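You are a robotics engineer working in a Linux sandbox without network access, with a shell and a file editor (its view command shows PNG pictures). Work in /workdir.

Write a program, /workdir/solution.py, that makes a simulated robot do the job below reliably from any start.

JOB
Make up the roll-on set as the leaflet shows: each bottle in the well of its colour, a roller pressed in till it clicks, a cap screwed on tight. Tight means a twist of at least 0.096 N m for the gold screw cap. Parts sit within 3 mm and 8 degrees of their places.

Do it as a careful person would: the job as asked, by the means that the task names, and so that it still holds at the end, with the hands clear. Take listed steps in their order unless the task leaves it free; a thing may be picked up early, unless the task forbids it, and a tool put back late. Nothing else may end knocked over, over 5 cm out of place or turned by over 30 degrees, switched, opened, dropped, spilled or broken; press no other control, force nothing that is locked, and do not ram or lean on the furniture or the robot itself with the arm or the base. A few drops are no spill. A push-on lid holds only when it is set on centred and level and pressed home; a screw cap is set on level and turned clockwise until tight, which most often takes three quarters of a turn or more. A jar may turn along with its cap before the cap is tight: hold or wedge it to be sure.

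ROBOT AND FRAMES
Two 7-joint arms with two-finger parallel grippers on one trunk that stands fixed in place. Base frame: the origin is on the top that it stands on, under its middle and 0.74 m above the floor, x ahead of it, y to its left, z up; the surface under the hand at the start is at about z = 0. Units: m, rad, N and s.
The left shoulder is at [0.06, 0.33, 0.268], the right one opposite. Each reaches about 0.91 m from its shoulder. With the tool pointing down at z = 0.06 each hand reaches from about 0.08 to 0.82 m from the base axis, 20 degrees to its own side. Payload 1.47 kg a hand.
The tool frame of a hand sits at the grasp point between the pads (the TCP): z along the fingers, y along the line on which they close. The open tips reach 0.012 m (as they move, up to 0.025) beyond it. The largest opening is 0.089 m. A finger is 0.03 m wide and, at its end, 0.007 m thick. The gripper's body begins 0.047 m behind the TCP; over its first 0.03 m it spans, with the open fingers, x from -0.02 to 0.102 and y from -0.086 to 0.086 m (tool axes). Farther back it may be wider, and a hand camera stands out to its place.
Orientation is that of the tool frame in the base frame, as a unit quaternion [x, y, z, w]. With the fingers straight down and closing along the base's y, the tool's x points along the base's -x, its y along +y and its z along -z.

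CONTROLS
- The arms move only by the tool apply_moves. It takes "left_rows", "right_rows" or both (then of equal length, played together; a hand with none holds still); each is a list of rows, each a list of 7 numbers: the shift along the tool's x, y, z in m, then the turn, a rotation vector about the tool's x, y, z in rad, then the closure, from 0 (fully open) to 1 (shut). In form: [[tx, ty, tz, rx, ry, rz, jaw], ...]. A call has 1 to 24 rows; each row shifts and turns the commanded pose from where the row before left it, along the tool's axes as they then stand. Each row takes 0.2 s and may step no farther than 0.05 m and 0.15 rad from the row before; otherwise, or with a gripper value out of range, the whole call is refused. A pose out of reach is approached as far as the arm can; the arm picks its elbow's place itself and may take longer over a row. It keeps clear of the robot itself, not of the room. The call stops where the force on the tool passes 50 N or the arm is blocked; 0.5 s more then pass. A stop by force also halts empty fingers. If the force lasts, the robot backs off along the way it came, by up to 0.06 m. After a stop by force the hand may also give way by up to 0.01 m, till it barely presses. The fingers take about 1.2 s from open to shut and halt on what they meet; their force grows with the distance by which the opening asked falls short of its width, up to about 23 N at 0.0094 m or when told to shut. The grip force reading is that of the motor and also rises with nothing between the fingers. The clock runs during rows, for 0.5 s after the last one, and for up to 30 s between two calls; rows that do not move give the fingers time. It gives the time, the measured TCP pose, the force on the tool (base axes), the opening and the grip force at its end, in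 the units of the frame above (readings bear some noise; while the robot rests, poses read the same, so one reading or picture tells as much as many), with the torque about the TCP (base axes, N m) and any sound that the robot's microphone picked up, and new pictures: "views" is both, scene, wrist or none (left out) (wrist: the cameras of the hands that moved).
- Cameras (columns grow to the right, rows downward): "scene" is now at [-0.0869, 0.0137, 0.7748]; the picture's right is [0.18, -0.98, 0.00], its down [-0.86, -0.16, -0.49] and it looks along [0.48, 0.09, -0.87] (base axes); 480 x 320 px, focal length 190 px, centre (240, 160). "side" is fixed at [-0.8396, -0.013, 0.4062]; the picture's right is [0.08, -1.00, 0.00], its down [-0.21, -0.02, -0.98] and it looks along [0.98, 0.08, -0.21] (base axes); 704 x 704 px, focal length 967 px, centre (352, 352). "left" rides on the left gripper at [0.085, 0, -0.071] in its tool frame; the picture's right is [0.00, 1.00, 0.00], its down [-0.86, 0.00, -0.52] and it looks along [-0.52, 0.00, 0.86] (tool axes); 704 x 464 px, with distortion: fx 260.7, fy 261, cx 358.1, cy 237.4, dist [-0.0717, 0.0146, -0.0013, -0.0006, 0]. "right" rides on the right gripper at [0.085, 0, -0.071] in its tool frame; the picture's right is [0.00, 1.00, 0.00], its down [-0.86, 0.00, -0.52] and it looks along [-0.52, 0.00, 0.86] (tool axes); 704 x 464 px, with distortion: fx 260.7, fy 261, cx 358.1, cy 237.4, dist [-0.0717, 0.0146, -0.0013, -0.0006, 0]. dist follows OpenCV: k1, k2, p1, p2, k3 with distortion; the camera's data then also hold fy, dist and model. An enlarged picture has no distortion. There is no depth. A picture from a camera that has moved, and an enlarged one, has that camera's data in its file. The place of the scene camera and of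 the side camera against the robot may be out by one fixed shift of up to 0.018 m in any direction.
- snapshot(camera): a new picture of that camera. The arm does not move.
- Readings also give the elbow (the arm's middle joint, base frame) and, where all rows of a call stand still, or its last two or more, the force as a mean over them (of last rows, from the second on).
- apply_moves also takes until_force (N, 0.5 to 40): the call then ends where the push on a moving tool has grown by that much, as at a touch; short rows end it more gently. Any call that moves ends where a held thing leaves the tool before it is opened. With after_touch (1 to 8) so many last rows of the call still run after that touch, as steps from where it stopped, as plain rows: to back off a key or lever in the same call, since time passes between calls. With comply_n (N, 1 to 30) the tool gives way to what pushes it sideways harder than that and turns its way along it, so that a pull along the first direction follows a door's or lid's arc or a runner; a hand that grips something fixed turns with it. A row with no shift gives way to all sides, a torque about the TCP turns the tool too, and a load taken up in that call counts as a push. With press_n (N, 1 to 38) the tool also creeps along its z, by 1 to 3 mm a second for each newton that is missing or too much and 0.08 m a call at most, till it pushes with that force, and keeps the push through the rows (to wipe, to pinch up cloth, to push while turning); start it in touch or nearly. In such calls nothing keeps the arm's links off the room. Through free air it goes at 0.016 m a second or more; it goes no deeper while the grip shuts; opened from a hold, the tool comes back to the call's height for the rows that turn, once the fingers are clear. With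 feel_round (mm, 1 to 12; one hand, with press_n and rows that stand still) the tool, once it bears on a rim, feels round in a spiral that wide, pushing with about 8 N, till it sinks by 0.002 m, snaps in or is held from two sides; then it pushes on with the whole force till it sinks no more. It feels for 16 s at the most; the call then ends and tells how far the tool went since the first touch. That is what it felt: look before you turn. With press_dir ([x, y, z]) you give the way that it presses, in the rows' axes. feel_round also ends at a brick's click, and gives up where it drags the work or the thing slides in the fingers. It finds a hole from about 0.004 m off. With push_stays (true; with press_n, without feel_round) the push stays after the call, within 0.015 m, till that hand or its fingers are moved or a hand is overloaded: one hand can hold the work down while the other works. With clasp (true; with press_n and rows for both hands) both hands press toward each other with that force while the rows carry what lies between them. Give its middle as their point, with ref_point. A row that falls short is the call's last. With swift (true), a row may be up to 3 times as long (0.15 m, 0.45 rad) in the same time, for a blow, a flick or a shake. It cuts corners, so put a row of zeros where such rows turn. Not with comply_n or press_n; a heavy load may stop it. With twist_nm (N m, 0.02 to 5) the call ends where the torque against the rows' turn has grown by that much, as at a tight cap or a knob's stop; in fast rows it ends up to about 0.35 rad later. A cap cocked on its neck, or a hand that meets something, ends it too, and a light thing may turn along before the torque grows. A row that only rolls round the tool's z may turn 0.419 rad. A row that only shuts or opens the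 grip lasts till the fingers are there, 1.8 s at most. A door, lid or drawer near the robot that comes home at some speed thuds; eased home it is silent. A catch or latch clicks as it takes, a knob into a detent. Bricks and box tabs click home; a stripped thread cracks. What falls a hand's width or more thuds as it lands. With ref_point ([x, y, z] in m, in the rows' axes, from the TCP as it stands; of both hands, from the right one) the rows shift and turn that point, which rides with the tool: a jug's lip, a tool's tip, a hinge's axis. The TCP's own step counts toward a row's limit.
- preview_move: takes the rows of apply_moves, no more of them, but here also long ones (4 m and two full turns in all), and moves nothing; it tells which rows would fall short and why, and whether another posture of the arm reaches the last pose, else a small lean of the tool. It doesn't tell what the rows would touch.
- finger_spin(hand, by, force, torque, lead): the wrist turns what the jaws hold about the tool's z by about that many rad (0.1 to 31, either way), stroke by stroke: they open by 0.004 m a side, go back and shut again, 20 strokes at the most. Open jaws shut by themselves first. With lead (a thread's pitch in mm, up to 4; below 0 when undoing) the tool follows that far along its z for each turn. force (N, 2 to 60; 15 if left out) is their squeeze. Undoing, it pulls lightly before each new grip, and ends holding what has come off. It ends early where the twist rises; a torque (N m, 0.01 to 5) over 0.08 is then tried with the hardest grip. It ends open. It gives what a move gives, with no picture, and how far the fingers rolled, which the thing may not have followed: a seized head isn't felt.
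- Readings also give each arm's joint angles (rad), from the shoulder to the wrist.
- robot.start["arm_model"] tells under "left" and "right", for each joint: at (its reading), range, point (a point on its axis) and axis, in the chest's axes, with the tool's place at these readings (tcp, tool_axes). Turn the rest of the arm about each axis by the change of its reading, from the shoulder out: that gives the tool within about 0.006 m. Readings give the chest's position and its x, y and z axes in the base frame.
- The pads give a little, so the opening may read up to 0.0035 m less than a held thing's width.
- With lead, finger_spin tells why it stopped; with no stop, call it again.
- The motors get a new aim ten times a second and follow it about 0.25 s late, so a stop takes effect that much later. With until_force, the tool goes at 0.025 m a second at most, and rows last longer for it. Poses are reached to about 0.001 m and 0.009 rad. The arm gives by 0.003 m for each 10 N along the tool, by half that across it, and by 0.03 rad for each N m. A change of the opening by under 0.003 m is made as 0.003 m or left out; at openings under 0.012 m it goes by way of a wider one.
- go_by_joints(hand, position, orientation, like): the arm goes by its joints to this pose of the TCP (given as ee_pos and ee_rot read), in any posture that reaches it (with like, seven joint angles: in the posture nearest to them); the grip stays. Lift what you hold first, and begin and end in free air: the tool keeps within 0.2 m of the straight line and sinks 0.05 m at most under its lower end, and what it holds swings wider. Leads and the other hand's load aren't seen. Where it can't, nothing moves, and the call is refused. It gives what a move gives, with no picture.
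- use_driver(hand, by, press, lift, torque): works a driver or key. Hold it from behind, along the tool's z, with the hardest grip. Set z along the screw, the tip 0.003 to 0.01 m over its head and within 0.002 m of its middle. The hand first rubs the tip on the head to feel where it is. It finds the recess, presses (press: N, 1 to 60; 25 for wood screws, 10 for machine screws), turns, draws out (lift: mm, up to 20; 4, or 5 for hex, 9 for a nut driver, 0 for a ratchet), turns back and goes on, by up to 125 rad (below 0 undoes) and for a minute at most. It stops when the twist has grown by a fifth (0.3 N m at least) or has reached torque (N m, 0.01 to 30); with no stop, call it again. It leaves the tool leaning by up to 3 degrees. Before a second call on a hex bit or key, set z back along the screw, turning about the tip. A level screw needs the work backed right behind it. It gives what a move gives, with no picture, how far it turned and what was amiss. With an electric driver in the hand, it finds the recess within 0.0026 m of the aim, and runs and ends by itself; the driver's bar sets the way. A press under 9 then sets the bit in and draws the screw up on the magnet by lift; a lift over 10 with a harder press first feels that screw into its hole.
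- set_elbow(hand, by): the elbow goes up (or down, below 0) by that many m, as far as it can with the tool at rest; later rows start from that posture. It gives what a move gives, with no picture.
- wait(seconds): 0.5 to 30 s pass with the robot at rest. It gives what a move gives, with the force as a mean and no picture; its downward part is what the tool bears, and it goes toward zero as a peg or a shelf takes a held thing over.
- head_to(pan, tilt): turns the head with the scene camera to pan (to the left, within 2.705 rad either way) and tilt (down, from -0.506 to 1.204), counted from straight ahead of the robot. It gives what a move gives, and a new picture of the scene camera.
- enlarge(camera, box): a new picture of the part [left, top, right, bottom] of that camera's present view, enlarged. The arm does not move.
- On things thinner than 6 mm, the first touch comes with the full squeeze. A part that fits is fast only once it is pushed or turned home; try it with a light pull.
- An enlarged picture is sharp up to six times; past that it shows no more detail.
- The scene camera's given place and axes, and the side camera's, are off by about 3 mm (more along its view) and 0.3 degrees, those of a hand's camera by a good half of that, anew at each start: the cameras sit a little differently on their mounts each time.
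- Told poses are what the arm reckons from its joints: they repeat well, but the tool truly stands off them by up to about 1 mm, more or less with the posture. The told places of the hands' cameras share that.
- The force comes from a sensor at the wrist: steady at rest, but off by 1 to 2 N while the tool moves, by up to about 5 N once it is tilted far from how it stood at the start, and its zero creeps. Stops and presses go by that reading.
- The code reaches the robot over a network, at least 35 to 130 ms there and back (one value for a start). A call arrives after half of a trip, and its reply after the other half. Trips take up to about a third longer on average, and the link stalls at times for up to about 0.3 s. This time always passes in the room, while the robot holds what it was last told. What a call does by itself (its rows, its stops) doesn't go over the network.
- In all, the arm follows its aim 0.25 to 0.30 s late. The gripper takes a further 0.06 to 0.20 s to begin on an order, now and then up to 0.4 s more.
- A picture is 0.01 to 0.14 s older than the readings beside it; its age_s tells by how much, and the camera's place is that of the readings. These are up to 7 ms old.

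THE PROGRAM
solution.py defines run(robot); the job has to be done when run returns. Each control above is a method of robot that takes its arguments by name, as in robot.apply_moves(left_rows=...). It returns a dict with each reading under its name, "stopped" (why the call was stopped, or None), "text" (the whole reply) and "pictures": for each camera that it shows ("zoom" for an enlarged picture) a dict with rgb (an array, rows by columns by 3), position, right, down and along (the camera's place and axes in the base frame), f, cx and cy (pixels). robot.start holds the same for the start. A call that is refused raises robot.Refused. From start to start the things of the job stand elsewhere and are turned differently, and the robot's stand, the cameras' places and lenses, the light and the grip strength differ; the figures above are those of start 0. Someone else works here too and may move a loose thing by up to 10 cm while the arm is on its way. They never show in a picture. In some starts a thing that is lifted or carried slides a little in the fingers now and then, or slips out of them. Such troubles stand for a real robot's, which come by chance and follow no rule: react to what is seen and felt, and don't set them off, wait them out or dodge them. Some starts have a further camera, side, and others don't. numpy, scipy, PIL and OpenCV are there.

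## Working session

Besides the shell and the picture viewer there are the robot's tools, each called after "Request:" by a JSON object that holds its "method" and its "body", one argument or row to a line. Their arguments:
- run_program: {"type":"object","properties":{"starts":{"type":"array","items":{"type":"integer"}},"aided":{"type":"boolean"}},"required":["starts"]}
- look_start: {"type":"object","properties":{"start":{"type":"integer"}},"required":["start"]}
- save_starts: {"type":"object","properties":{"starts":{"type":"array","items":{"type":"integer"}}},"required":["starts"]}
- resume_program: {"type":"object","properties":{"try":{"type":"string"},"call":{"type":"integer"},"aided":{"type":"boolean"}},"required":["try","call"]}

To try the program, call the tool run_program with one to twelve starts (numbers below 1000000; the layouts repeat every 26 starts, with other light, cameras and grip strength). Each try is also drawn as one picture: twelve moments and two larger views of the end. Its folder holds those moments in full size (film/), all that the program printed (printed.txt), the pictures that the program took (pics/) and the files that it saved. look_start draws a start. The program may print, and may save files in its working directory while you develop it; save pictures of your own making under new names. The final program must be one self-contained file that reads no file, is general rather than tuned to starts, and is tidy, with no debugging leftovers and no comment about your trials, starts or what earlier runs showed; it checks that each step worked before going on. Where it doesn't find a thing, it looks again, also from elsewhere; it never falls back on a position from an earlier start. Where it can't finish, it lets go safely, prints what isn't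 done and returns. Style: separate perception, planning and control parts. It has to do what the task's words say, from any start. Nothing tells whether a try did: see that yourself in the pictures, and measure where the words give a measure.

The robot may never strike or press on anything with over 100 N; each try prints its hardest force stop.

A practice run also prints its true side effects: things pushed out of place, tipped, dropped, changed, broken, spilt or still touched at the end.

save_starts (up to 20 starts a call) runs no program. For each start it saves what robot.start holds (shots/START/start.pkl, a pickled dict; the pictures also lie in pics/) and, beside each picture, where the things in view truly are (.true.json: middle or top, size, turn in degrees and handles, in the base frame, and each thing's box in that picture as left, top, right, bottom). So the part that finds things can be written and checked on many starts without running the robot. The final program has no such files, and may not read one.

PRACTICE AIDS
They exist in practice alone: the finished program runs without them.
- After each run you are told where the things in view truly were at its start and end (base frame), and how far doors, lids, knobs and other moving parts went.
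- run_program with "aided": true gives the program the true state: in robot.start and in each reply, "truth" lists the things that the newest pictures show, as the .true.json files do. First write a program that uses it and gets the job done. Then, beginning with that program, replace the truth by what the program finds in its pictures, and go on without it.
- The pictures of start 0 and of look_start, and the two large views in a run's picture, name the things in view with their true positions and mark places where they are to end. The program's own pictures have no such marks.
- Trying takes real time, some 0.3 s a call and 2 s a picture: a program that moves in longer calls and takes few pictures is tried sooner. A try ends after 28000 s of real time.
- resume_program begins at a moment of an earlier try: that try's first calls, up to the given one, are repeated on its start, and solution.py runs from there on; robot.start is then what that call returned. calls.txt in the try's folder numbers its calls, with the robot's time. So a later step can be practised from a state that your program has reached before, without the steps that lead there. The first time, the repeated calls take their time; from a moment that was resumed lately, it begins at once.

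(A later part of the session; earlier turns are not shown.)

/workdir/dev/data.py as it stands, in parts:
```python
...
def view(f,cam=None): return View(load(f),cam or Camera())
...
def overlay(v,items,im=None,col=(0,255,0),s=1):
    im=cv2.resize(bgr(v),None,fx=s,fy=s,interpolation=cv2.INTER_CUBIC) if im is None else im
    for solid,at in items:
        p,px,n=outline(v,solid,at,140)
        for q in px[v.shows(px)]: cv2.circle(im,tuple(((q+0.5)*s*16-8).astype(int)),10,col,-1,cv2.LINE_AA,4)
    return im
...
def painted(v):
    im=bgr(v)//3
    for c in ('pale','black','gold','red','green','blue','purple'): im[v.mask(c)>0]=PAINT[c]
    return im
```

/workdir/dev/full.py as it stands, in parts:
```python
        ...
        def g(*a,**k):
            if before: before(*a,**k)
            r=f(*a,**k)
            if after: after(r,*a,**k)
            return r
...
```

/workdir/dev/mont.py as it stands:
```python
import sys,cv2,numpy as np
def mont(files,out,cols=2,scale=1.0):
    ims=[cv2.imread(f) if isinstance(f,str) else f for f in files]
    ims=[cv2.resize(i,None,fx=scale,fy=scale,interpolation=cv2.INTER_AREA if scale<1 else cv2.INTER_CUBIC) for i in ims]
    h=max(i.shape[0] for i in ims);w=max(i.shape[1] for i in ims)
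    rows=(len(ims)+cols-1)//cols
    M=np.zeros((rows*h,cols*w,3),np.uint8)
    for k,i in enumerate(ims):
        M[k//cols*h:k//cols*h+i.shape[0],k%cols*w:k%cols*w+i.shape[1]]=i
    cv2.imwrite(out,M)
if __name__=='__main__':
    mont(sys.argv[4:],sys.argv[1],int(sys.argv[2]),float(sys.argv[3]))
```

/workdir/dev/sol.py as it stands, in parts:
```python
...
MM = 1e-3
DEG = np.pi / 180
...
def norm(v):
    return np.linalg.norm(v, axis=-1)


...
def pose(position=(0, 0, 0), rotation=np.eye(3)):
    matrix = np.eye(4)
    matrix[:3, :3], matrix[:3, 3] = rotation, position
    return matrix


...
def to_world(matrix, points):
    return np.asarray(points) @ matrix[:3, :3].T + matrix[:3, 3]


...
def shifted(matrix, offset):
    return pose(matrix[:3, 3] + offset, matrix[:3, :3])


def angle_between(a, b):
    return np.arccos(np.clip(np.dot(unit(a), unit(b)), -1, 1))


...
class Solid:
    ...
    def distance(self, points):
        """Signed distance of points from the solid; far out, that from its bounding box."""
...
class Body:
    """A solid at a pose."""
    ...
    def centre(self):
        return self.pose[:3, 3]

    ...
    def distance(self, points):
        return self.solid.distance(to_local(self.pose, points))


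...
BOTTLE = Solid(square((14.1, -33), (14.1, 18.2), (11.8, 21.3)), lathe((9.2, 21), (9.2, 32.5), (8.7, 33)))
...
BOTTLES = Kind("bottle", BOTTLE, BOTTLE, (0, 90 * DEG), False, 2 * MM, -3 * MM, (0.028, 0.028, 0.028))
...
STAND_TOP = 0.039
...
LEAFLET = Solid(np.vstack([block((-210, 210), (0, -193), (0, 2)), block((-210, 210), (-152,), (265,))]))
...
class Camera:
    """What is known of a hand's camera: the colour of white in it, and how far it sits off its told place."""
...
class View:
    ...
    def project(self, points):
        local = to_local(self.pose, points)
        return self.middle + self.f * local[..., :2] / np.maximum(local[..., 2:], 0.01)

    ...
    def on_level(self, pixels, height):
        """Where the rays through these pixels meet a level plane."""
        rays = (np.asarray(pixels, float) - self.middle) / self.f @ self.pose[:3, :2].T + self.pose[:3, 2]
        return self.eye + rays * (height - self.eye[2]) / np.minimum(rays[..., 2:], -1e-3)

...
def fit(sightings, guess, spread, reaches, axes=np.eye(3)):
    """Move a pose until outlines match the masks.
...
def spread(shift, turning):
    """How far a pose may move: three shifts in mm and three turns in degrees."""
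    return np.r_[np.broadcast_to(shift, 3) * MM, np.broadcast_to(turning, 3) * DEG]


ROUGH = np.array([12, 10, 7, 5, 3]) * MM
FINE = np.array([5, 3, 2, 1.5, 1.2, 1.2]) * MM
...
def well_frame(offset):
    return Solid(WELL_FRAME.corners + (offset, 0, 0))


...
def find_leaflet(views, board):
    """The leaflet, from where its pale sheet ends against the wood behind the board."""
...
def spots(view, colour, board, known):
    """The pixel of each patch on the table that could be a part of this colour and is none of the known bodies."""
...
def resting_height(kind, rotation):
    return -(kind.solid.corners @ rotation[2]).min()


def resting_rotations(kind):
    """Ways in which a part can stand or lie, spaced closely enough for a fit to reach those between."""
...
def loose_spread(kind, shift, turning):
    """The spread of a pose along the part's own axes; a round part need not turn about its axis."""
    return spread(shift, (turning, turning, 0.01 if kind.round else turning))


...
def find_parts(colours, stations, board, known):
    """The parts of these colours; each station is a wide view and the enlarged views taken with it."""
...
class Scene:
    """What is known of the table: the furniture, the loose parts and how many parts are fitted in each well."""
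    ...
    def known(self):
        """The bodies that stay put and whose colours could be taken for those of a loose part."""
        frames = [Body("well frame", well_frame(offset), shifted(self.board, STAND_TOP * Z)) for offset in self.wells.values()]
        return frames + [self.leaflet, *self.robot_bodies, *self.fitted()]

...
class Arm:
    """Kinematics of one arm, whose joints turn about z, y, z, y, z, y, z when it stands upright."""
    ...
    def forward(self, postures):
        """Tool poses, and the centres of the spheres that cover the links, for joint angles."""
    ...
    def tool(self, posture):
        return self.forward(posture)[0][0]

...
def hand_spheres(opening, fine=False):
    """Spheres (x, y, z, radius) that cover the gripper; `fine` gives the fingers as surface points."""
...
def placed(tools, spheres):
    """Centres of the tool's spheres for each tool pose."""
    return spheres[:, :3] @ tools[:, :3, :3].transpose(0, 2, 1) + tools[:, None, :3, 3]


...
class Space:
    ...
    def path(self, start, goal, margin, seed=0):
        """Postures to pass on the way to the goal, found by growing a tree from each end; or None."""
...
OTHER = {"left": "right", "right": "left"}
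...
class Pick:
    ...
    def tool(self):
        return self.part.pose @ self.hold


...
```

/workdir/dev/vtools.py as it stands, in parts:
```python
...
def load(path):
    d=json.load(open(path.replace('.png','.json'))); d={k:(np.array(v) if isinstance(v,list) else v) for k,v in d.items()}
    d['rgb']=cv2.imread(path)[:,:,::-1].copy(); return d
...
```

```bash
cd /workdir; for s in 36 39 41 43 45; do echo == $s; grep -v -E "refused|checkpoint|surveyed|press |lined|twist" runs/038_start$s/events.txt | grep -B5 "SETBACK.*left the" | cut -c1-190; done
```

```text
== 36
#484 t879 r1409  pick gold cap right pass [ 0.114 -0.167  0.018] tilt 110 flat 0 cost 4.2 open 38 pitch 105 lean 10 back 0.08 
#486 t893 r1437  pick gold cap left shift [ 0.114 -0.167  0.018] tilt 110 flat 0 cost 4.7 open 38 pitch 120 lean 13 back 0.08 
#493 t913 r1455   taken 0.0257
#494 t915 r1458  lay down gold cap
#496 t920 r1468   go_by_joints: stopped (left hand): the held thing left the tool; the commanded pose is now the measured one 
#496 t920 r1468 SETBACK the gold cap left the left hand ['attempt', 'screw_cap', 'set_in', 'fetch', 'empty_hands', 'lay_down', 'bring', 'travel', 'go', 'settle']
== 39
#305 t472 r779  lay down pale roller
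#309 t481 r791   apply_moves: stopped in row 17 (left hand): FORCE 
#325 t503 r823  pick pale roller left pass [0.257 0.271 0.009] tilt 100 flat 1 cost 1.9 open 27 pitch 90 lean 10 back 0.08 
#331 t514 r835   taken 0.0113
#334 t521 r847   go_by_joints: stopped (left hand): the held thing left the tool; the commanded pose is now the measured one ['heard: thud']
#334 t521 r847 SETBACK the pale roller left the left hand ['attempt', 'press_roller', 'set_in', 'fetch', 'pass_on', 'meet', 'bring', 'travel', 'go', 'settle']
--
#429 t709 r1119    spin 12.566 [-0.2  1.  -7.3]
#434 t715 r1126 STEP screw_cap green
#434 t715 r1126  pick gold cap left pass [0.541 0.362 0.022] tilt 90 flat 1 cost 2.1 open 33 pitch 90 lean 0 back 0.08 
#440 t724 r1135   taken 0.0252
#443 t729 r1144   go_by_joints: stopped (left hand): the held thing left the tool; the commanded pose is now the measured one 
#443 t729 r1144 SETBACK the gold cap left the left hand ['attempt', 'screw_cap', 'set_in', 'fetch', 'pass_on', 'meet', 'bring', 'travel', 'go', 'settle']
== 41
#670 t1245 r2003  pick gold cap right fit [-0.012 -0.169  0.016] tilt 0 flat 1 cost 1.5 open 38 pitch 0 lean 0 back 0.08 
#679 t1283 r2052   NOT AS THOUGHT flipped
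#679 t1283 r2055  pick gold cap right pass [-0.008 -0.168  0.016] tilt 180 flat 1 cost 1.8 open 38 pitch 180 lean 0 back 0.08 
#685 t1293 r2067   taken 0.0257
#691 t1320 r2112   go_by_joints: stopped (right hand): the held thing left the tool; the commanded pose is now the measured one ['heard: thud']
#691 t1320 r2112 SETBACK the gold cap left the right hand ['attempt', 'screw_cap', 'set_in', 'fetch', 'pass_on', 'meet', 'bring', 'travel', 'go', 'settle']
== 43
#412 t746 r1127    spin 12.531 [-0.8  0.7 -6.6]
#417 t752 r1138 STEP screw_cap blue
#417 t752 r1138  pick gold cap left pass [0.318 0.247 0.013] tilt 90 flat 1 cost 2.9 open 38 pitch 90 lean 15 back 0.08 
#425 t764 r1153   taken 0.0256
#426 t766 r1157   apply_moves: stopped in row 7 (left hand): the held thing left the tool; the commanded pose is now the measured one 
#426 t766 r1157 SETBACK the gold cap left the left hand ['attempt', 'screw_cap', 'set_in', 'fetch', 'take_up', 'retreat', 'slide', 'settle']
#450 t794 r1205 STEP screw_cap blue
#450 t794 r1205  pick gold cap left pass [0.42  0.351 0.013] tilt 90 flat 1 cost 1.4 open 38 pitch 90 lean 0 back 0.08 
#456 t805 r1217   taken 0.0252
#457 t807 r1219   apply_moves: stopped in row 6 (left hand): the held thing left the tool; the commanded pose is now the measured one 
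#457 t807 r1219 SETBACK the gold cap left the left hand ['attempt', 'screw_cap', 'set_in', 'fetch', 'take_up', 'retreat', 'slide', 'settle']
== 45
#81 t84 r167   held green bottle 1 fit [-0.3 -0.2 -0.9] -1.1 true (array([-0.7,  0.8,  0. ]), 0, 0)
#88 t96 r186 STEP seat_bottle blue
#88 t96 r186  pick blue bottle left pass [0.439 0.334 0.014] tilt 90 flat 1 cost 1.8 open 40 pitch 90 lean 0 back 0.08 
#94 t108 r198   taken 0.0279
#95 t109 r200   apply_moves: stopped in row 6 (left hand): the held thing left the tool; the commanded pose is now the measured one 
#95 t109 r200 SETBACK the blue bottle left the left hand ['attempt', 'seat_bottle', 'set_in', 'fetch', 'take_up', 'retreat', 'slide', 'settle']
--
#293 t417 r681   apply_moves:  ['heard: snap']
#296 t421 r686 STEP press_roller purple
#296 t421 r686  pick pale roller right shift [ 0.135 -0.064  0.018] tilt 100 flat 1 cost 5.1 open 30 pitch 105 lean 5 back 0.08 
#302 t430 r697   taken 0.0172
#303 t432 r700   apply_moves: stopped in row 7 (right hand): the held thing left the tool; the commanded pose is now the measured one 
#303 t432 r700 SETBACK the pale roller left the right hand ['attempt', 'press_roller', 'set_in', 'fetch', 'take_up', 'retreat', 'slide', 'settle']
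```

View /workdir/runs/038_start37/film.png

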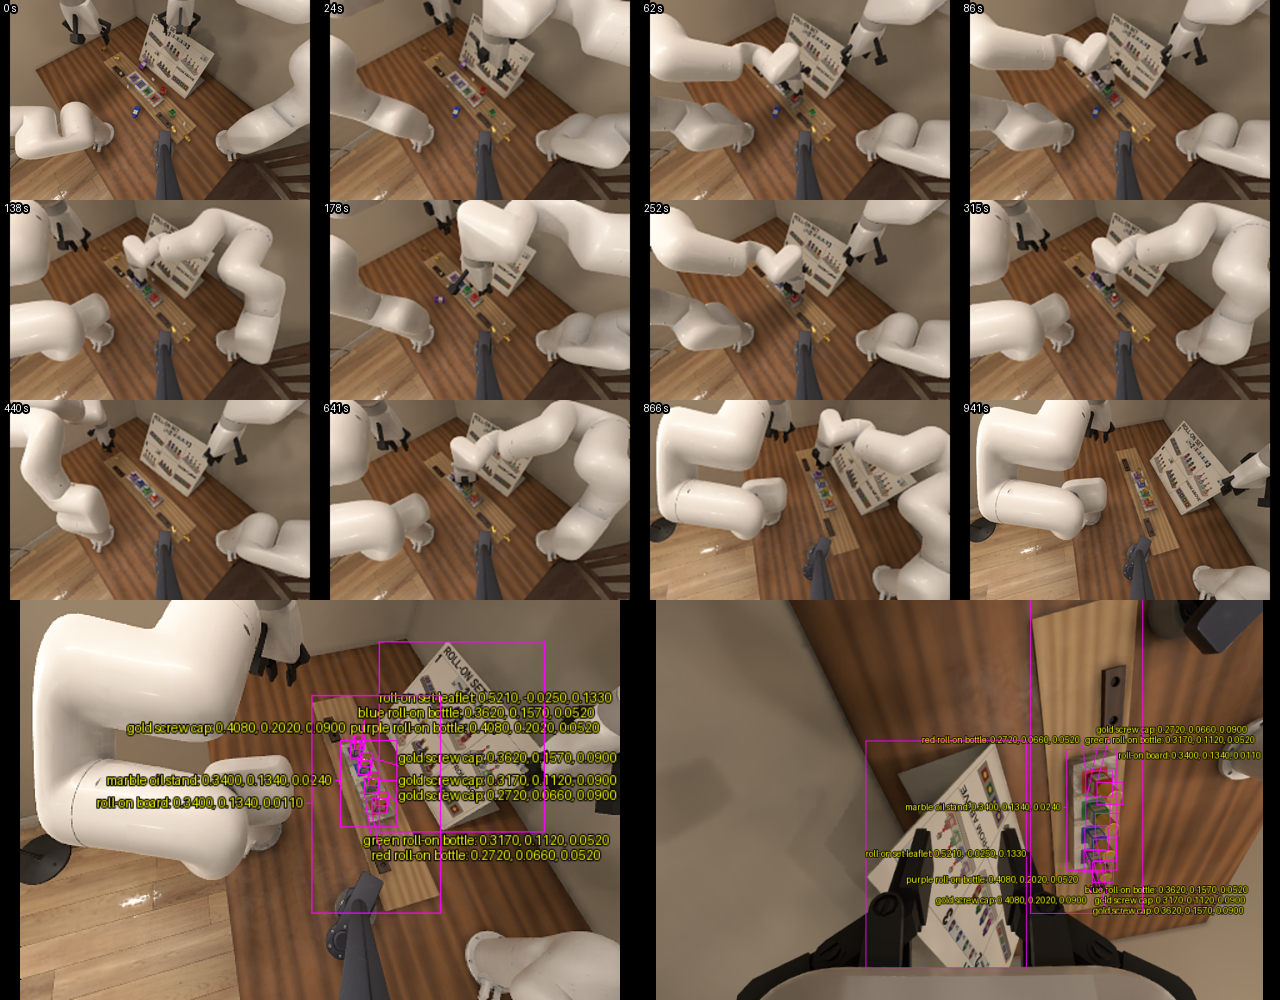

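```bash
cd /workdir; grep -E "pick |FORCE|STEP|lay down|HEAD" runs/038_start37/events.txt | grep -v STEP | cut -c1-170 | head -50; python3 - <<'E'
import pickle,glob,numpy as np
for s in (36,37,39,41):
    fs=sorted(glob.glob(f'/workdir/runs/038_start{s}/ckpt_*.pkl'),key=lambda f:int(f.split('_')[-1][:-4]))
    last=None
    for f in fs:
        L=pickle.load(open(f,'rb'))['leaflet']; m=(L@np.array([0,-0.0965,0,1]))[:2].round(3); y=round(np.degrees(np.arctan2(L[1,0],L[0,0])),1)
        if last!=(tuple(m),y): print(s,f.split('_')[-1],m,y)
        last=(tuple(m),y)
E
ls runs/038_start37/pics | grep -c true
```

```text
#59 t24 r105  pick red bottle left fit [0.325 0.021 0.042] tilt 0 flat 1 cost 0.2 open 40 pitch 0 lean 0 back 0.08 
#76 t62 r145  pick green bottle left fit [ 0.19  -0.037  0.042] tilt 0 flat 1 cost 0.3 open 40 pitch 0 lean 0 back 0.08 
#93 t86 r185  pick blue bottle left pass [0.19  0.165 0.014] tilt 90 flat 1 cost 1.8 open 40 pitch 90 lean 0 back 0.08 
#125 t144 r277  pick purple bottle right shift [0.522 0.162 0.034] tilt 59 flat 0 cost 5.5 open 40 pitch 60 lean 36 back 0.08 
#133 t158 r292  lay down purple bottle
#137 t166 r303   apply_moves: stopped in row 14 (right hand): FORCE 
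#152 t182 r328  pick purple bottle left pass [0.263 0.268 0.014] tilt 90 flat 1 cost 2.4 open 40 pitch 90 lean 0 back 0.08 
#181 t229 r389  pick pale roller left fit [0.445 0.297 0.024] tilt 0 flat 1 cost 0.4 open 26 pitch 0 lean 0 back 0.08 
#202 t264 r437  pick pale roller left pass [ 0.138 -0.105  0.018] tilt 100 flat 1 cost 1.5 open 27 pitch 90 lean 10 back 0.08 
#237 t316 r515  pick pale roller left pass [0.354 0.238 0.018] tilt 100 flat 1 cost 1.7 open 27 pitch 90 lean 18 back 0.08 
#272 t374 r609  pick pale roller right pass [0.42  0.09  0.009] tilt 100 flat 1 cost 3.0 open 22 pitch 90 lean 18 back 0.08 
#306 t436 r709  pick gold cap left pass [0.569 0.344 0.022] tilt 90 flat 1 cost 1.3 open 38 pitch 90 lean 0 back 0.08 
#342 t535 r867  pick gold cap left pass [0.655 0.461 0.013] tilt 90 flat 1 cost 1.4 open 38 pitch 90 lean 0 back 0.08 
#381 t659 r1037   HEAD [0.513, 1.114]
#381 t659 r1038  pick gold cap left pass [ 0.105 -0.049  0.022] tilt 90 flat 1 cost 3.0 open 38 pitch 90 lean 15 back 0.08 
#423 t782 r1260   HEAD [0.513, 1.114]
#423 t782 r1262  pick gold cap right shift [ 0.067 -0.119  0.018] tilt 68 flat 0 cost 4.7 open 38 pitch 60 lean 8 back 0.08 
#432 t800 r1282  lay down gold cap
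#436 t812 r1301   apply_moves: stopped in row 20 (right hand): FORCE 
#450 t830 r1331  pick gold cap left pass [0.264 0.27  0.013] tilt 90 flat 1 cost 2.3 open 38 pitch 90 lean 15 back 0.08 
36 54.pkl [ 0.478 -0.072] 44.3
36 142.pkl [ 0.477 -0.073] 44.3
36 518.pkl [ 0.477 -0.075] 44.7
37 59.pkl [ 0.511 -0.022] 48.0
39 56.pkl [ 0.514 -0.041] 40.5
39 365.pkl [ 0.514 -0.04 ] 40.5
39 469.pkl [ 0.515 -0.04 ] 40.5
41 50.pkl [ 0.519 -0.074] 41.9
41 334.pkl [ 0.52  -0.073] 41.9
41 487.pkl [ 0.52  -0.074] 42.0
0
```

```bash
cd /workdir/dev; export OMP_NUM_THREADS=1; cat data.py | head -30; cat > t36.py <<'E'
from data import *
import os
d='/workdir/runs/'+sys.argv[1]
ck=sorted(glob.glob(d+'/ckpt_*.pkl'),key=lambda f:int(f.split('_')[-1][:-4])); st=pickle.load(open(ck[0],'rb'))
for f in sorted(glob.glob(d+'/pics/*_left.png')+glob.glob(d+'/pics/*_right.png')):
    s='left' if 'left' in f else 'right'; v=view(f,Camera(st['hands'][s]['white'],st['hands'][s]['offset']))
    if v.tool[:3,0]@st['board'][:3,1]<0.9: continue
    L=find_leaflet([v],st['board'])
    print(os.path.basename(f),L and (to_world(L.pose,(0,-0.0965,0))[:2].round(3),round(np.degrees(np.arctan2(L.pose[1,0],L.pose[0,0])),1)))
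E
python3 t36.py 038_start37; grep -E "^(12[6-9]|13[0-3]) " ../runs/038_start37/trace.txt | cut -c1-260
```

```text
import sys,glob,json,pickle; sys.path.insert(0,'/workdir/dev')
from sol import *
from vtools import load
from mont import mont
np.set_printoptions(precision=4,suppress=True,linewidth=200)
def folder(n): return [f for f in sorted(glob.glob(f'/workdir/runs/0*_start{n}')) if f.split('/')[-1][:3] in ('009','010','011')][0]
def survey(n):
    d=folder(n); L=pickle.load(open(d+'/log.pkl','rb'))
    files=[f for f in sorted(glob.glob(d+'/pics/*.png')) if '/000_' not in f]
    assert len(files)==len(L['log']),(len(files),len(L['log']))
    return L['things'],[dict(kind=e[0],side=e[1],file=f,thing=e[3] if len(e)>3 else None) for f,e in zip(files,L['log'])]
def view(f,cam=None): return View(load(f),cam or Camera())
def true_frames(things):
    stand=[t for t in things if 'stand' in t['name']][0]; leaf=[t for t in things if 'leaflet' in t['name']][0]
    B=pose(np.array(stand['centre'])*(1,1,0),turn(Z,45*DEG))
    LR=turn(Z,(leaf['yaw']+180)*DEG); L=pose(np.array(leaf['centre'])*(1,1,0)+LR@(0,0.0965,0),LR)
    return B,L
def bgr(v): return v.rgb[:,:,::-1].copy()

def overlay(v,items,im=None,col=(0,255,0),s=1):
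    im=cv2.resize(bgr(v),None,fx=s,fy=s,interpolation=cv2.INTER_CUBIC) if im is None else im
    for solid,at in items:
        p,px,n=outline(v,solid,at,140)
        for q in px[v.shows(px)]: cv2.circle(im,tuple(((q+0.5)*s*16-8).astype(int)),10,col,-1,cv2.LINE_AA,4)
    return im
PAINT={'red':(0,0,255),'green':(0,255,0),'blue':(255,0,0),'purple':(255,0,255),'gold':(0,255,255),'pale':(255,255,255),'black':(90,90,0)}
def painted(v):
    im=bgr(v)//3
    for c in ('pale','black','gold','red','green','blue','purple'): im[v.mask(c)>0]=PAINT[c]
    return im
005_left.png (array([ 0.51 , -0.022]), np.float64(47.7))
007_left.png (array([ 0.51 , -0.022]), np.float64(47.6))
009_right.png (array([ 0.513, -0.021]), np.float64(48.5))
011_right.png (array([ 0.513, -0.021]), np.float64(48.5))
013_left.png (array([ 0.511, -0.022]), np.float64(47.6))
022_right.png (array([ 0.513, -0.021]), np.float64(48.5))
167_left.png (array([ 0.522, -0.03 ]), np.float64(49.3))
171_right.png (array([ 0.524, -0.028]), np.float64(50.0))
508_left.png (array([ 0.522, -0.03 ]), np.float64(49.3))
512_right.png (array([ 0.523, -0.028]), np.float64(49.9))
126 145.1 apply_moves right {'right_rows': [0.0, 0.0, 0.0, 0.0, 0.0, 0.0, 1, 0.55]} -> [0.3617, 0.1557, 0.1357] [1.072, 0.433, -0.066, 1.737, 0.033, 0.979, 1.775] [-0.3, 0.2, 0.0] 0.0401 
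127 146.1 go_by_joints right {'position': [0.361, 0.156, 0.186], 'like': [1.073, 0.379, -0.068, 1.668, 0.028, 1.102, 1.778]} -> [0.3615, 0.1554, 0.1861] [1.07, 0.377, -0.065, 1.67, 0.026, 1.1, 1.78] [-0.3, 0.2, 0.2] 0.0401 
128 150.8 go_by_joints right {'position': [0.489, 0.116, 0.114], 'like': [0.419, 0.433, 0.338, 2.156, -0.312, -0.032, -1.742]} -> [0.489, 0.1152, 0.1144] [0.394, 0.436, 0.353, 2.15, -0.387, -0.028, -1.682] [-0.2, 0.3, 0.9] 0.0401 
130 151.9 apply_moves right {'right_rows': [-0.0027, -0.0052, 0.0301, -0.0502, 0.0505, -0.0101, 2, 0.55]} -> [0.5001, 0.125, 0.0874] [0.312, 0.571, 0.419, 2.098, -0.417, -0.11, -1.742] [-0.3, 0.3, 0.8] 0.0401 
131 154.5 apply_moves right {'right_rows': [-0.0, -0.0, 0.05, 0.0, 0.0, 0.0, 3, 0.55], 'until_force': 4} -> [0.5151, 0.1518, 0.0473] [0.44, 0.723, 0.312, 1.953, -0.41, -0.138, -1.735] [0.0, 0.5, 0.6] 0.0401 
132 155.9 apply_moves right {'right_rows': [0.0, 0.0, 0.0, 0.0, 0.0, 0.0, 1, 1.0]} -> [0.5152, 0.1519, 0.0476] [0.44, 0.723, 0.312, 1.953, -0.41, -0.14, -1.735] [0.3, 0.6, 1.1] 0.0279 
133 158.0 apply_moves right {'right_rows': [0.0, 0.0, -0.08, 0.0, 0.0, 0.0, 7, 1.0]} -> [0.4906, 0.1086, 0.1104] [0.194, 0.489, 0.524, 2.171, -0.44, -0.079, -1.73] [0.0, 0.2, -0.4] 0.0279 
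```

```bash
cd /workdir/dev; export OMP_NUM_THREADS=1; cat > t37.py <<'E'
from data import *
import re,ast
d='/workdir/runs/'+sys.argv[1]; lo,hi=int(sys.argv[2]),int(sys.argv[3]); thr=float(sys.argv[4])
ck=sorted(glob.glob(d+'/ckpt_*.pkl'),key=lambda f:int(f.split('_')[-1][:-4])); st=pickle.load(open(ck[0],'rb'))
A={s:Arm(st['start']['arm_model'][s],np.array(st['start']['chest position'])) for s in OTHER}
L=Body('leaflet',LEAFLET,st['leaflet']); prev={}
for l in open(d+'/trace.txt'):
    w=l.split(); n=int(w[0]); s=w[3]; r=l.split('->')[1]; g=re.findall(r'\[[^\]]*\]',r); q=np.array(ast.literal_eval(g[1])); op=float(r.split(']')[3].split()[0])
    qs=np.linspace(prev.get(s,q),q,25); prev[s]=q
    if not lo<=n<=hi: continue
    T,links=A[s].forward(qs); H=hand_spheres(op,True); c=placed(T,H)
    dh=L.distance(c)-H[:,3]; dl=L.distance(links)-Arm.LINK_RADII
    if min(dh.min(),dl.min())<thr*MM: print(n,w[2],s,'hand %.1f'%(dh.min()*1e3),(H[dh.min(0).argmin()]*1e3).round(),'at',dh.min(1).argmin(),'links %.1f'%(dl.min()*1e3),dl.min(0).argmin())
E
python3 t37.py 038_start37 0 9999 6; echo; python3 t37.py 038_start36 0 9999 4; echo;  python3 t37.py 038_start39 0 9999 3; cd ..; python3 dev/mont.py /tmp/m.png 2 0.8 $(ls runs/038_start37/pics/*.png | grep -E "/(14[5-9]|15[0-9]|167)_")
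```

```text
131 apply_moves right hand 3.6 [-15. -28.  22.   0.] at 24 links 16.3 7
```

View /tmp/m.png

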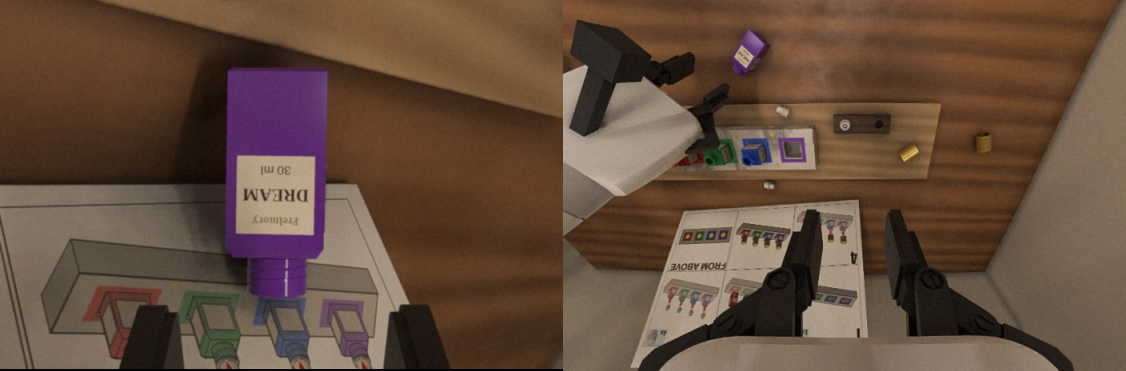

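```bash
cd /workdir/dev; export OMP_NUM_THREADS=1; for s in 35 36 37 38 39 40 41 42 43 44 45 46; do echo "== $s"; python3 t37.py 038_start$s 0 9999 9 | sort -k5,5n | head -4 | cut -c1-110; done
```

```text
== 35
417 apply_moves right hand 7.9 [ 87.   0. -73.  21.] at 24 links 103.1 2
418 apply_moves right hand 7.9 [ 87.   0. -73.  21.] at 0 links 112.9 3
419 apply_moves right hand 8.4 [ 87.   0. -73.  21.] at 0 links 103.1 2
== 36
423 apply_moves right hand 6.0 [ 87.   0. -73.  21.] at 24 links 10.9 7
428 go_by_joints right hand 6.0 [ 87.   0. -73.  21.] at 0 links 10.9 7
382 apply_moves right hand 6.2 [ 87.   0. -73.  21.] at 24 links 8.2 7
383 apply_moves right hand 6.2 [ 87.   0. -73.  21.] at 0 links 8.2 7
== 37
131 apply_moves right hand 3.6 [-15. -28.  22.   0.] at 24 links 16.3 7
132 apply_moves right hand 6.8 [-15. -21.  23.   0.] at 0 links 16.3 7
133 apply_moves right hand 7.1 [-15. -21.  23.   0.] at 0 links 16.3 7
278 apply_moves right hand 8.4 [  0.  44. -55.  13.] at 24 links 59.2 9
== 38
== 39
552 apply_moves left hand 5.5 [ 87.   0. -73.  21.] at 24 links 80.5 9
557 go_by_joints left hand 5.5 [ 87.   0. -73.  21.] at 0 links 80.5 9
551 apply_moves left hand 5.9 [ 87.   0. -73.  21.] at 24 links 81.3 9
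== 40
== 41
454 apply_moves right hand 3.9 [15. 19. 23.  0.] at 24 links 129.0 5
455 apply_moves right hand 3.9 [15. 19. 23.  0.] at 0 links 129.0 5
456 apply_moves right hand 3.9 [15. 19. 23.  0.] at 0 links 117.9 6
493 apply_moves left hand 3.9 [15. 18. 23.  0.] at 24 links 110.2 7
== 42
== 43
== 44
== 45
== 46
```

```bash
cd /workdir; grep -E "^(38[0-3]|42[1-3]) " runs/038_start36/trace.txt | cut -c1-250; grep -E "^(55[0-2]) " runs/038_start39/trace.txt | cut -c1-250;  grep -E "^#(37[0-9]|38[0-9]) " runs/038_start36/events.txt | cut -c1-150
```

```text
381 538.8 apply_moves right {'right_rows': [0.0003, 0.0005, 0.0002, 0.0185, -0.0155, -0.0002, 1, 0.59]} -> [0.3935, 0.0107, 0.1466] [0.742, 0.094, -0.29, 2.606, -1.103, -0.494, 2.189] [0.3, -1.0, 0.1] 0.036 
382 540.4 apply_moves right {'right_rows': [0.0, -0.0, 0.025, 0.0, 0.0, 0.0, 2, 0.59], 'until_force': 4} -> [0.402, 0.0266, 0.1287] [0.773, 0.188, -0.278, 2.576, -0.963, -0.525, 2.091] [0.0, -1.0, 0.2] 0.036 
383 541.8 apply_moves right {'right_rows': [0.0, 0.0, 0.0, 0.0, 0.0, 0.0, 1, 1.0]} -> [0.402, 0.0266, 0.1287] [0.773, 0.188, -0.278, 2.576, -0.963, -0.527, 2.091] [-0.2, -1.3, 0.2] 0.0257 
421 669.1 apply_moves right {'right_rows': [0.0005, 0.0001, 0.0001, 0.0015, -0.0126, -0.0, 1, 0.59]} -> [0.392, 0.0093, 0.1455] [0.499, 0.086, -0.042, 2.623, -1.072, -0.475, 2.147] [-0.1, -0.8, 0.3] 0.0377 
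422 670.8 apply_moves right {'right_rows': [-0.0, 0.0, 0.025, 0.0, 0.0, 0.0, 2, 0.59], 'until_force': 4} -> [0.4003, 0.0254, 0.1273] [0.55, 0.176, -0.037, 2.597, -0.899, -0.494, 2.011] [0.0, -0.6, 0.4] 0.0377 
423 672.2 apply_moves right {'right_rows': [0.0, 0.0, 0.0, 0.0, 0.0, 0.0, 1, 1.0]} -> [0.4001, 0.0249, 0.1272] [0.55, 0.178, -0.04, 2.602, -0.89, -0.506, 1.998] [-0.3, -0.2, 0.2] 0.0252 
550 937.0 apply_moves left {'left_rows': [0.0004, -0.0003, -0.0002, -0.0058, -0.014, 0.0, 1, 0.59]} -> [0.4432, 0.0574, 0.1433] [0.171, 0.534, 0.188, 1.688, 0.511, 1.545, -0.871] [0.6, -0.2, -0.5] 0.0365 
551 938.5 apply_moves left {'left_rows': [0.0, 0.0, 0.025, 0.0, 0.0, 0.0, 1, 0.59], 'until_force': 4} -> [0.4273, 0.0486, 0.1266] [0.187, 0.52, 0.199, 1.763, 0.527, 1.477, -0.885] [0.8, 0.2, -0.2] 0.0365 
552 939.9 apply_moves left {'left_rows': [0.0, 0.0, 0.0, 0.0, 0.0, 0.0, 1, 1.0]} -> [0.4276, 0.0488, 0.1267] [0.187, 0.524, 0.199, 1.758, 0.524, 1.48, -0.888] [0.4, 0.6, -0.4] 0.0252 
#371 t517 r857   taken 0.0252
#378 t536 r882   held gold cap 1 fit [ 1.2 -0.5 -0. ] -1.7 true (array([ 0.4,  0.4, -0.1]), 45, 45)
#380 t538 r886   held gold cap 2 fit [ 1.1 -0.9 -0.5] -0.6 true (array([ 0.4,  0.4, -0.1]), 45, 45)
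#386 t547 r900   refused go_by_joints it found no way there; nothing moved
```

```bash
cd /workdir; grep -v -E "refused|checkpoint|surveyed" runs/038_start42/events.txt | awk -F'[# ]' '$2>=86 && $2<=182' | cut -c1-170; echo; grep -v -E "refused|checkpoint|press |lined|twist|held" runs/038_start46/events.txt | awk -F'[# ]' '$2<=330' | cut -c1-230
```

```text
#86 t84 r205    press 4 [-1.2  0.1  1.9] [-0.3  0.  -0.7] False
#87 t87 r209    press 6 [-0.4  0.4 -1.7] [-0.5 -1.2  5.5] False
#88 t90 r212    press 6 [-0.3  0.5 -1.7] [-0.3  0.1  6.4] False
#90 t93 r215 STEP seat_bottle green
#90 t93 r216  pick green bottle left fit [ 0.15  -0.065  0.042] tilt 0 flat 1 cost 0.2 open 40 pitch 0 lean 0 back 0.08 
#96 t101 r225   taken 0.0281
#99 t106 r235   held green bottle 1 fit [-0.  -0.2  0.5] -0.4 true (array([-0.5,  0. ,  0.2]), 0, 0)
#100 t106 r236   lined left well-true None dz 1.0
#103 t112 r247    press 4 [-0.4 -0.1 -1.6] [-1.9  1.   5. ] False
#104 t114 r252    press 6 [-0.7 -0.1 -1.5] [-0.2 -0.1  3.9] False
#106 t117 r256 STEP seat_bottle blue
#106 t117 r256  pick blue bottle left pass [0.33  0.292 0.014] tilt 90 flat 1 cost 1.1 open 40 pitch 90 lean 0 back 0.08 
#112 t124 r266   taken 0.0281
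#117 t139 r293   held blue bottle 1 fit [-0.9  0.4 -0.9] 0.1 true (array([ 0.8,  0.9, -0. ]), 45, 45)
#119 t140 r296   held blue bottle 2 fit [-0.8  0.5 -1. ] 0.1 true (array([ 0.1,  0.9, -0.8]), 45, 45)
#130 t159 r325   held blue bottle 1 fit [ 0.1 -0.2  1. ] -0.1 true (array([-0.4,  0.2,  1.6]), 0, 0)
#131 t159 r326   lined right well-true None dz 1.7
#134 t165 r335    press 4 [-0.3  0.7 13.8] [-0.5  0.5  0.4] False
#137 t169 r339   apply_moves: stopped in row 1 (right hand): FORCE 
#138 t172 r345    press 4 [ 2.1 -0.4 18.7] [-0.5 -0.2  3.2] False
#142 t178 r355    press 4 [-1.5  0.6 12.9] [ 0.  -0.2 -0.3] False
#146 t184 r365    press 4 [-1.1  0.7 12.3] [-0.6 -0.2  0.5] False
#150 t191 r375    press 4 [ 0.5 -0.8 16.9] [-1.2  0.3  2.9] False
#153 t194 r379   apply_moves: stopped in row 1 (right hand): FORCE 
#154 t197 r385    press 4 [ 4.6 -0.2 18.5] [-0.7  0.3  3.3] False
#157 t201 r391   apply_moves: stopped in row 1 (right hand): FORCE 
#158 t204 r396    press 4 [-5.1 -1.  18.9] [-1.   0.3  3.3] False
#162 t210 r405    press 4 [ 2.8  1.4 18.7] [-0.8 -0.5  3. ] False
#166 t217 r414    press 4 [-2.4 -0.7 16.9] [ 0.6 -0.5  2.8] False
#169 t220 r417   apply_moves: stopped in row 1 (right hand): FORCE 
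#170 t223 r422    press 4 [ 2.6 -2.  18.6] [-0.4  0.3  3.6] False
#174 t230 r430    press 4 [-2.3  1.4 16.7] [0.6 0.1 3.4] False
#175 t231 r431 SETBACK the blue bottle did not go into its place ['attempt', 'seat_bottle', 'set_in', 'feel_in']
#179 t236 r436  lay down blue bottle

#52 t21 r85 surveyed [('red', [0.282, -0.159, 0.033], 12, 0), ('red', [0.295, -0.168, 0.014], 90, 1), ('green', [0.122, -0.188, 0.042], 0, 1), ('blue', [0.482, 0.263, 0.042], 0, 1), ('purple', [0.293, -0.117, 0.033], 0, 1), ('pale
#52 t21 r86 STEP seat_bottle red
#52 t21 r86  pick red bottle left fit [ 0.282 -0.159  0.033] tilt 12 flat 0 cost 1.0 open 40 pitch 0 lean 12 back 0.08 
#61 t65 r153  pick red bottle right fit [ 0.282 -0.159  0.033] tilt 12 flat 0 cost 1.2 open 40 pitch 0 lean 12 back 0.08 
#66 t77 r163   NOT AS THOUGHT gone
#76 t88 r180 surveyed [('red', [0.281, -0.159, 0.033], 12, 0), ('red', [0.294, -0.168, 0.014], 90, 1)]
#76 t88 r180  pick red bottle right fit [ 0.281 -0.159  0.033] tilt 12 flat 0 cost 0.8 open 40 pitch 0 lean 12 back 0.08 
#80 t93 r186   NOT AS THOUGHT gone
#90 t111 r208 surveyed [('red', [0.281, -0.159, 0.032], 12, 0), ('red', [0.294, -0.168, 0.014], 90, 1)]
#90 t111 r209  pick red bottle left fit [ 0.281 -0.159  0.032] tilt 12 flat 0 cost 1.4 open 35 pitch 0 lean 12 back 0.08 
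#99 t142 r250  pick red bottle left fit [ 0.281 -0.159  0.032] tilt 12 flat 0 cost 4.0 open 35 pitch 0 lean 12 back 0.08 
#107 t164 r279  pick red bottle right fit [ 0.281 -0.159  0.032] tilt 12 flat 0 cost 4.4 open 35 pitch 0 lean 12 back 0.08 
#112 t173 r288   NOT AS THOUGHT gone
#122 t184 r304 surveyed [('red', [0.281, -0.159, 0.033], 12, 0), ('red', [0.294, -0.168, 0.014], 90, 1)]
#122 t184 r304  pick red bottle left fit [ 0.281 -0.159  0.033] tilt 12 flat 0 cost 4.1 open 40 pitch 0 lean 12 back 0.08 
#128 t212 r341   NOT AS THOUGHT gone
#138 t229 r366 surveyed [('red', [0.282, -0.159, 0.033], 12, 0), ('red', [0.294, -0.168, 0.014], 90, 1)]
#138 t229 r366  pick red bottle right fit [ 0.282 -0.159  0.033] tilt 12 flat 0 cost 4.2 open 35 pitch 0 lean 12 back 0.08 
#142 t234 r372   NOT AS THOUGHT gone
#152 t252 r396 surveyed [('red', [0.282, -0.159, 0.033], 12, 0), ('red', [0.294, -0.168, 0.014], 90, 1)]
#152 t252 r398  pick red bottle left fit [ 0.282 -0.159  0.033] tilt 12 flat 0 cost 6.9 open 40 pitch 0 lean 12 back 0.08 
#161 t287 r435  pick red bottle left fit [ 0.282 -0.159  0.033] tilt 12 flat 0 cost 7.1 open 40 pitch 0 lean 12 back 0.08 
#169 t312 r466 SETBACK no red bottle could be taken up ['attempt', 'seat_bottle', 'set_in', 'fetch']
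#217 t339 r535 surveyed [('red', [0.282, -0.159, 0.033], 12, 0), ('red', [0.294, -0.168, 0.014], 90, 1), ('green', [0.122, -0.188, 0.042], 0, 1), ('blue', [0.481, 0.263, 0.042], 0, 1), ('purple', [0.293, -0.118, 0.033], 0, 1), ('p
#217 t339 r535 STEP seat_bottle red
#217 t339 r538 SETBACK there is no room to take up the red bottle ['attempt', 'seat_bottle', 'set_in', 'fetch', 'choose']
#266 t377 r616 surveyed [('red', [0.282, -0.159, 0.033], 12, 0), ('red', [0.294, -0.168, 0.014], 90, 1), ('green', [0.122, -0.188, 0.042], 0, 1), ('blue', [0.482, 0.263, 0.042], 0, 1), ('purple', [0.293, -0.118, 0.033], 0, 1), ('p
#266 t377 r616 STEP seat_bottle green
#266 t377 r629  pick green bottle left shift [ 0.122 -0.188  0.042] tilt 0 flat 1 cost 5.4 open 40 pitch 15 lean 15 back 0.16 
#274 t412 r673   taken 0.0279
#275 t415 r679  lay down green bottle
#278 t423 r694   apply_moves: stopped in row 20 (left hand): FORCE 
#296 t442 r727 surveyed [('green', [0.211, 0.177, 0.033], 0, 1)]
#296 t442 r728  pick green bottle right fit [0.211 0.177 0.033] tilt 0 flat 1 cost 0.3 open 40 pitch 0 lean 0 back 0.08 
#302 t452 r737   taken 0.0279
#312 t468 r762 STEP seat_bottle blue
#312 t468 r762  pick blue bottle left fit [0.482 0.263 0.042] tilt 0 flat 1 cost 0.3 open 40 pitch 0 lean 0 back 0.08 
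#318 t476 r772   taken 0.0279
#330 t502 r813 STEP seat_bottle purple
#330 t502 r813  pick purple bottle right fit [ 0.293 -0.118  0.033] tilt 0 flat 1 cost 0.8 open 40 pitch 0 lean 0 back 0.08 
```

```bash
cd /workdir/dev; export OMP_NUM_THREADS=1; ls ../runs/038_start46/pics | grep png | tr '\n' ' ' | cut -c700-1300; cat > t38.py <<'E'
from data import *
import os, sol
def stations(d,lo,hi,st):
    out=[]
    for f in sorted(glob.glob(d+'/pics/*.png')):
        n=int(os.path.basename(f).split('_')[0])
        if not lo<=n<=hi or 'scene' in f or 'side' in f: continue
        if 'zoom' not in f:
            s='left' if 'left' in f else 'right'; cam=Camera(st['hands'][s]['white'],st['hands'][s]['offset']); out.append((view(f,cam),[]))
        elif out: out[-1][1].append(view(f,cam))
    return out
def state(d): return pickle.load(open(sorted(glob.glob(d+'/ckpt_*.pkl'),key=lambda f:int(f.split('_')[-1][:-4]))[0],'rb'))
if __name__=='__main__':
    d='/workdir/runs/'+sys.argv[1]; st=state(d); S=stations(d,int(sys.argv[2]),int(sys.argv[3]),st); colour=sys.argv[4]
    arms=[Arm(st['start']['arm_model'][s],np.array(st['start']['chest position'])) for s in OTHER]
    sc=Scene(arms,0.187); sc.board,sc.wells,sc.leaflet=st['board'],st['wells'],Body('leaflet',LEAFLET,st['leaflet'])
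    P=find_parts([colour],S,sc.board,sc.known()); ims=[]
    for p in P:
        views=[min(z,key=lambda v:norm(v.project(p.centre)-v.size/2)) for _,z in S if z]
        print(p.centre.round(3),round(angle_between(p.axis,Z)/DEG),np.round(fit([(v,colour,p.kind.shell) for v in views],p.pose,spread(0.01,0.01),FINE[-1:]).shares,2))
    for v in views:
        im=None
        for p,c in zip(P,((0,255,0),(255,255,0),(255,0,0),(0,255,255),(255,255,255))): im=overlay(v,[(p.kind.shell,p.pose)],im,c)
        ims.append(im)
    mont(ims,'/tmp/m.png',2,0.9)
E

```

```text
_left.png 096_right.png 097_zoom.png 101_zoom.png 105_left.png 107_right.png 109_zoom.png 111_left.png 114_right.png 115_zoom.png 160_zoom.png 163_left.png 165_right.png 166_zoom.png 169_left.png 171_right.png 172_zoom.png 179_zoom.png 183_left.png 185_right.png 186_zoom.png 188_left.png 191_right.png 192_zoom.png 195_zoom.png 198_left.png 201_right.png 202_zoom.png 204_left.png 206_right.png 207_zoom.png 253_left.png 255_right.png 257_left.png 258_zoom.png 259_zoom.png 260_zoom.png 261_zoom.png 263_right.png 264_zoom.png 265_zoom.png 266_zoom.png 267_zoom.png 268_zoom.png 269_zoom.png 270_zoom
```

```bash
cd /workdir/dev; export OMP_NUM_THREADS=1; python3 t38.py 038_start46 105 115 red
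```

```text
[ 0.281 -0.159  0.032] 12 [0.7 0.6]
[ 0.294 -0.168  0.014] 90 [0.57 0.54]
```

View /tmp/m.png

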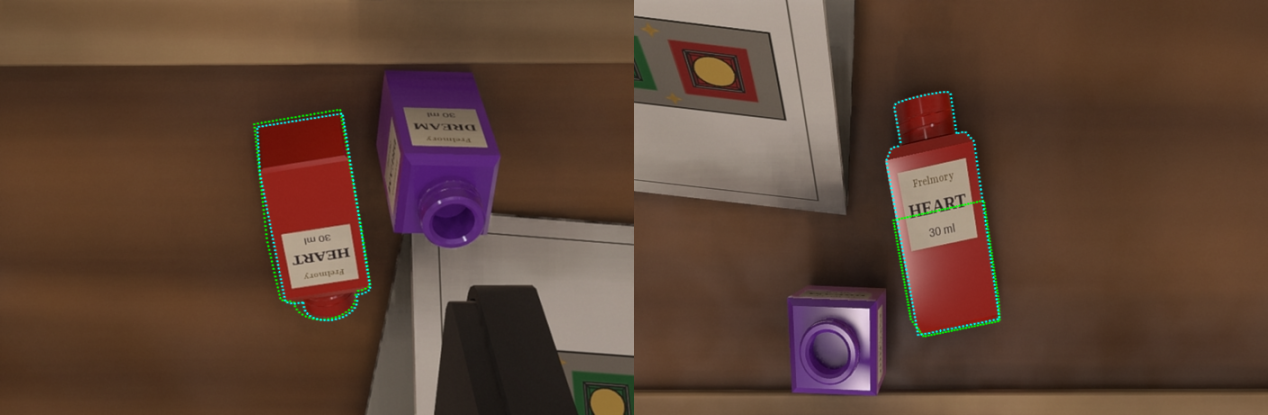

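```bash
cd /workdir/dev; export OMP_NUM_THREADS=1; cat > /tmp/t.py <<'E'
import sys; sys.path.insert(0,'/workdir/dev')
from t38 import *
d='/workdir/runs/038_start46'; st=state(d); S=stations(d,105,115,st)
V=[z[0] for _,z in S if z]; mont([painted(v) for v in V],'/tmp/m.png',2,0.9)
sg=[(v,'red',BOTTLE) for v in V]; kind=BOTTLES
for w,_ in S:
  for pixel in spots(w,'red',st['board'],[Body('l',LEAFLET,st['leaflet'])]+[Body("well frame", well_frame(o), shifted(st['board'], STAND_TOP * Z)) for o in st['wells'].values()]):
    fits=[fit(sg,pose(w.on_level(pixel,resting_height(kind,r)+0.0045),r),spread((20,20,6),(15,15,40)),ROUGH) for r in resting_rotations(kind)]
    print(pixel.round(),[(round(angle_between(f.pose[:3,2],Z)/DEG),round(f.share,2)) for f in fits])
    fits=[fit(sg,r.pose,loose_spread(kind,6,20),FINE,r.pose[:3,:3]) for r in sorted(fits,key=lambda r:-r.share)[:4]]
    print('   ',[(round(angle_between(f.pose[:3,2],Z)/DEG),np.round(f.shares,2)) for f in fits])
E
python3 /tmp/t.py
```

```text
[377. 251.] [(9, 0.74), (8, 0.76), (10, 0.82), (99, 0.37), (91, 0.08), (85, 0.13), (84, 0.65), (86, 0.32), (85, 0.13), (92, 0.12), (93, 0.73)]
    [(12, array([0.81, 0.66])), (9, array([0.79, 0.58])), (12, array([0.81, 0.66])), (93, array([0.95, 0.43]))]
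[620.  82.] [(5, 0.2), (9, 0.17), (3, 0.34), (94, 0.28), (89, 0.09), (80, 0.15), (87, 0.57), (80, 0.45), (85, 0.09), (91, 0.13), (90, 0.9)]
    [(91, array([0.92, 0.82])), (89, array([0.58, 0.38])), (78, array([0.33, 0.33])), (15, array([0.28, 0.36]))]
[357.  84.] [(13, 0.54), (22, 0.49), (20, 0.55), (92, 0.29), (89, 0.09), (81, 0.19), (81, 0.57), (79, 0.44), (87, 0.11), (85, 0.09), (90, 0.9)]
    [(91, array([0.92, 0.82])), (79, array([0.51, 0.41])), (13, array([0.8 , 0.65])), (14, array([0.51, 0.43]))]
```

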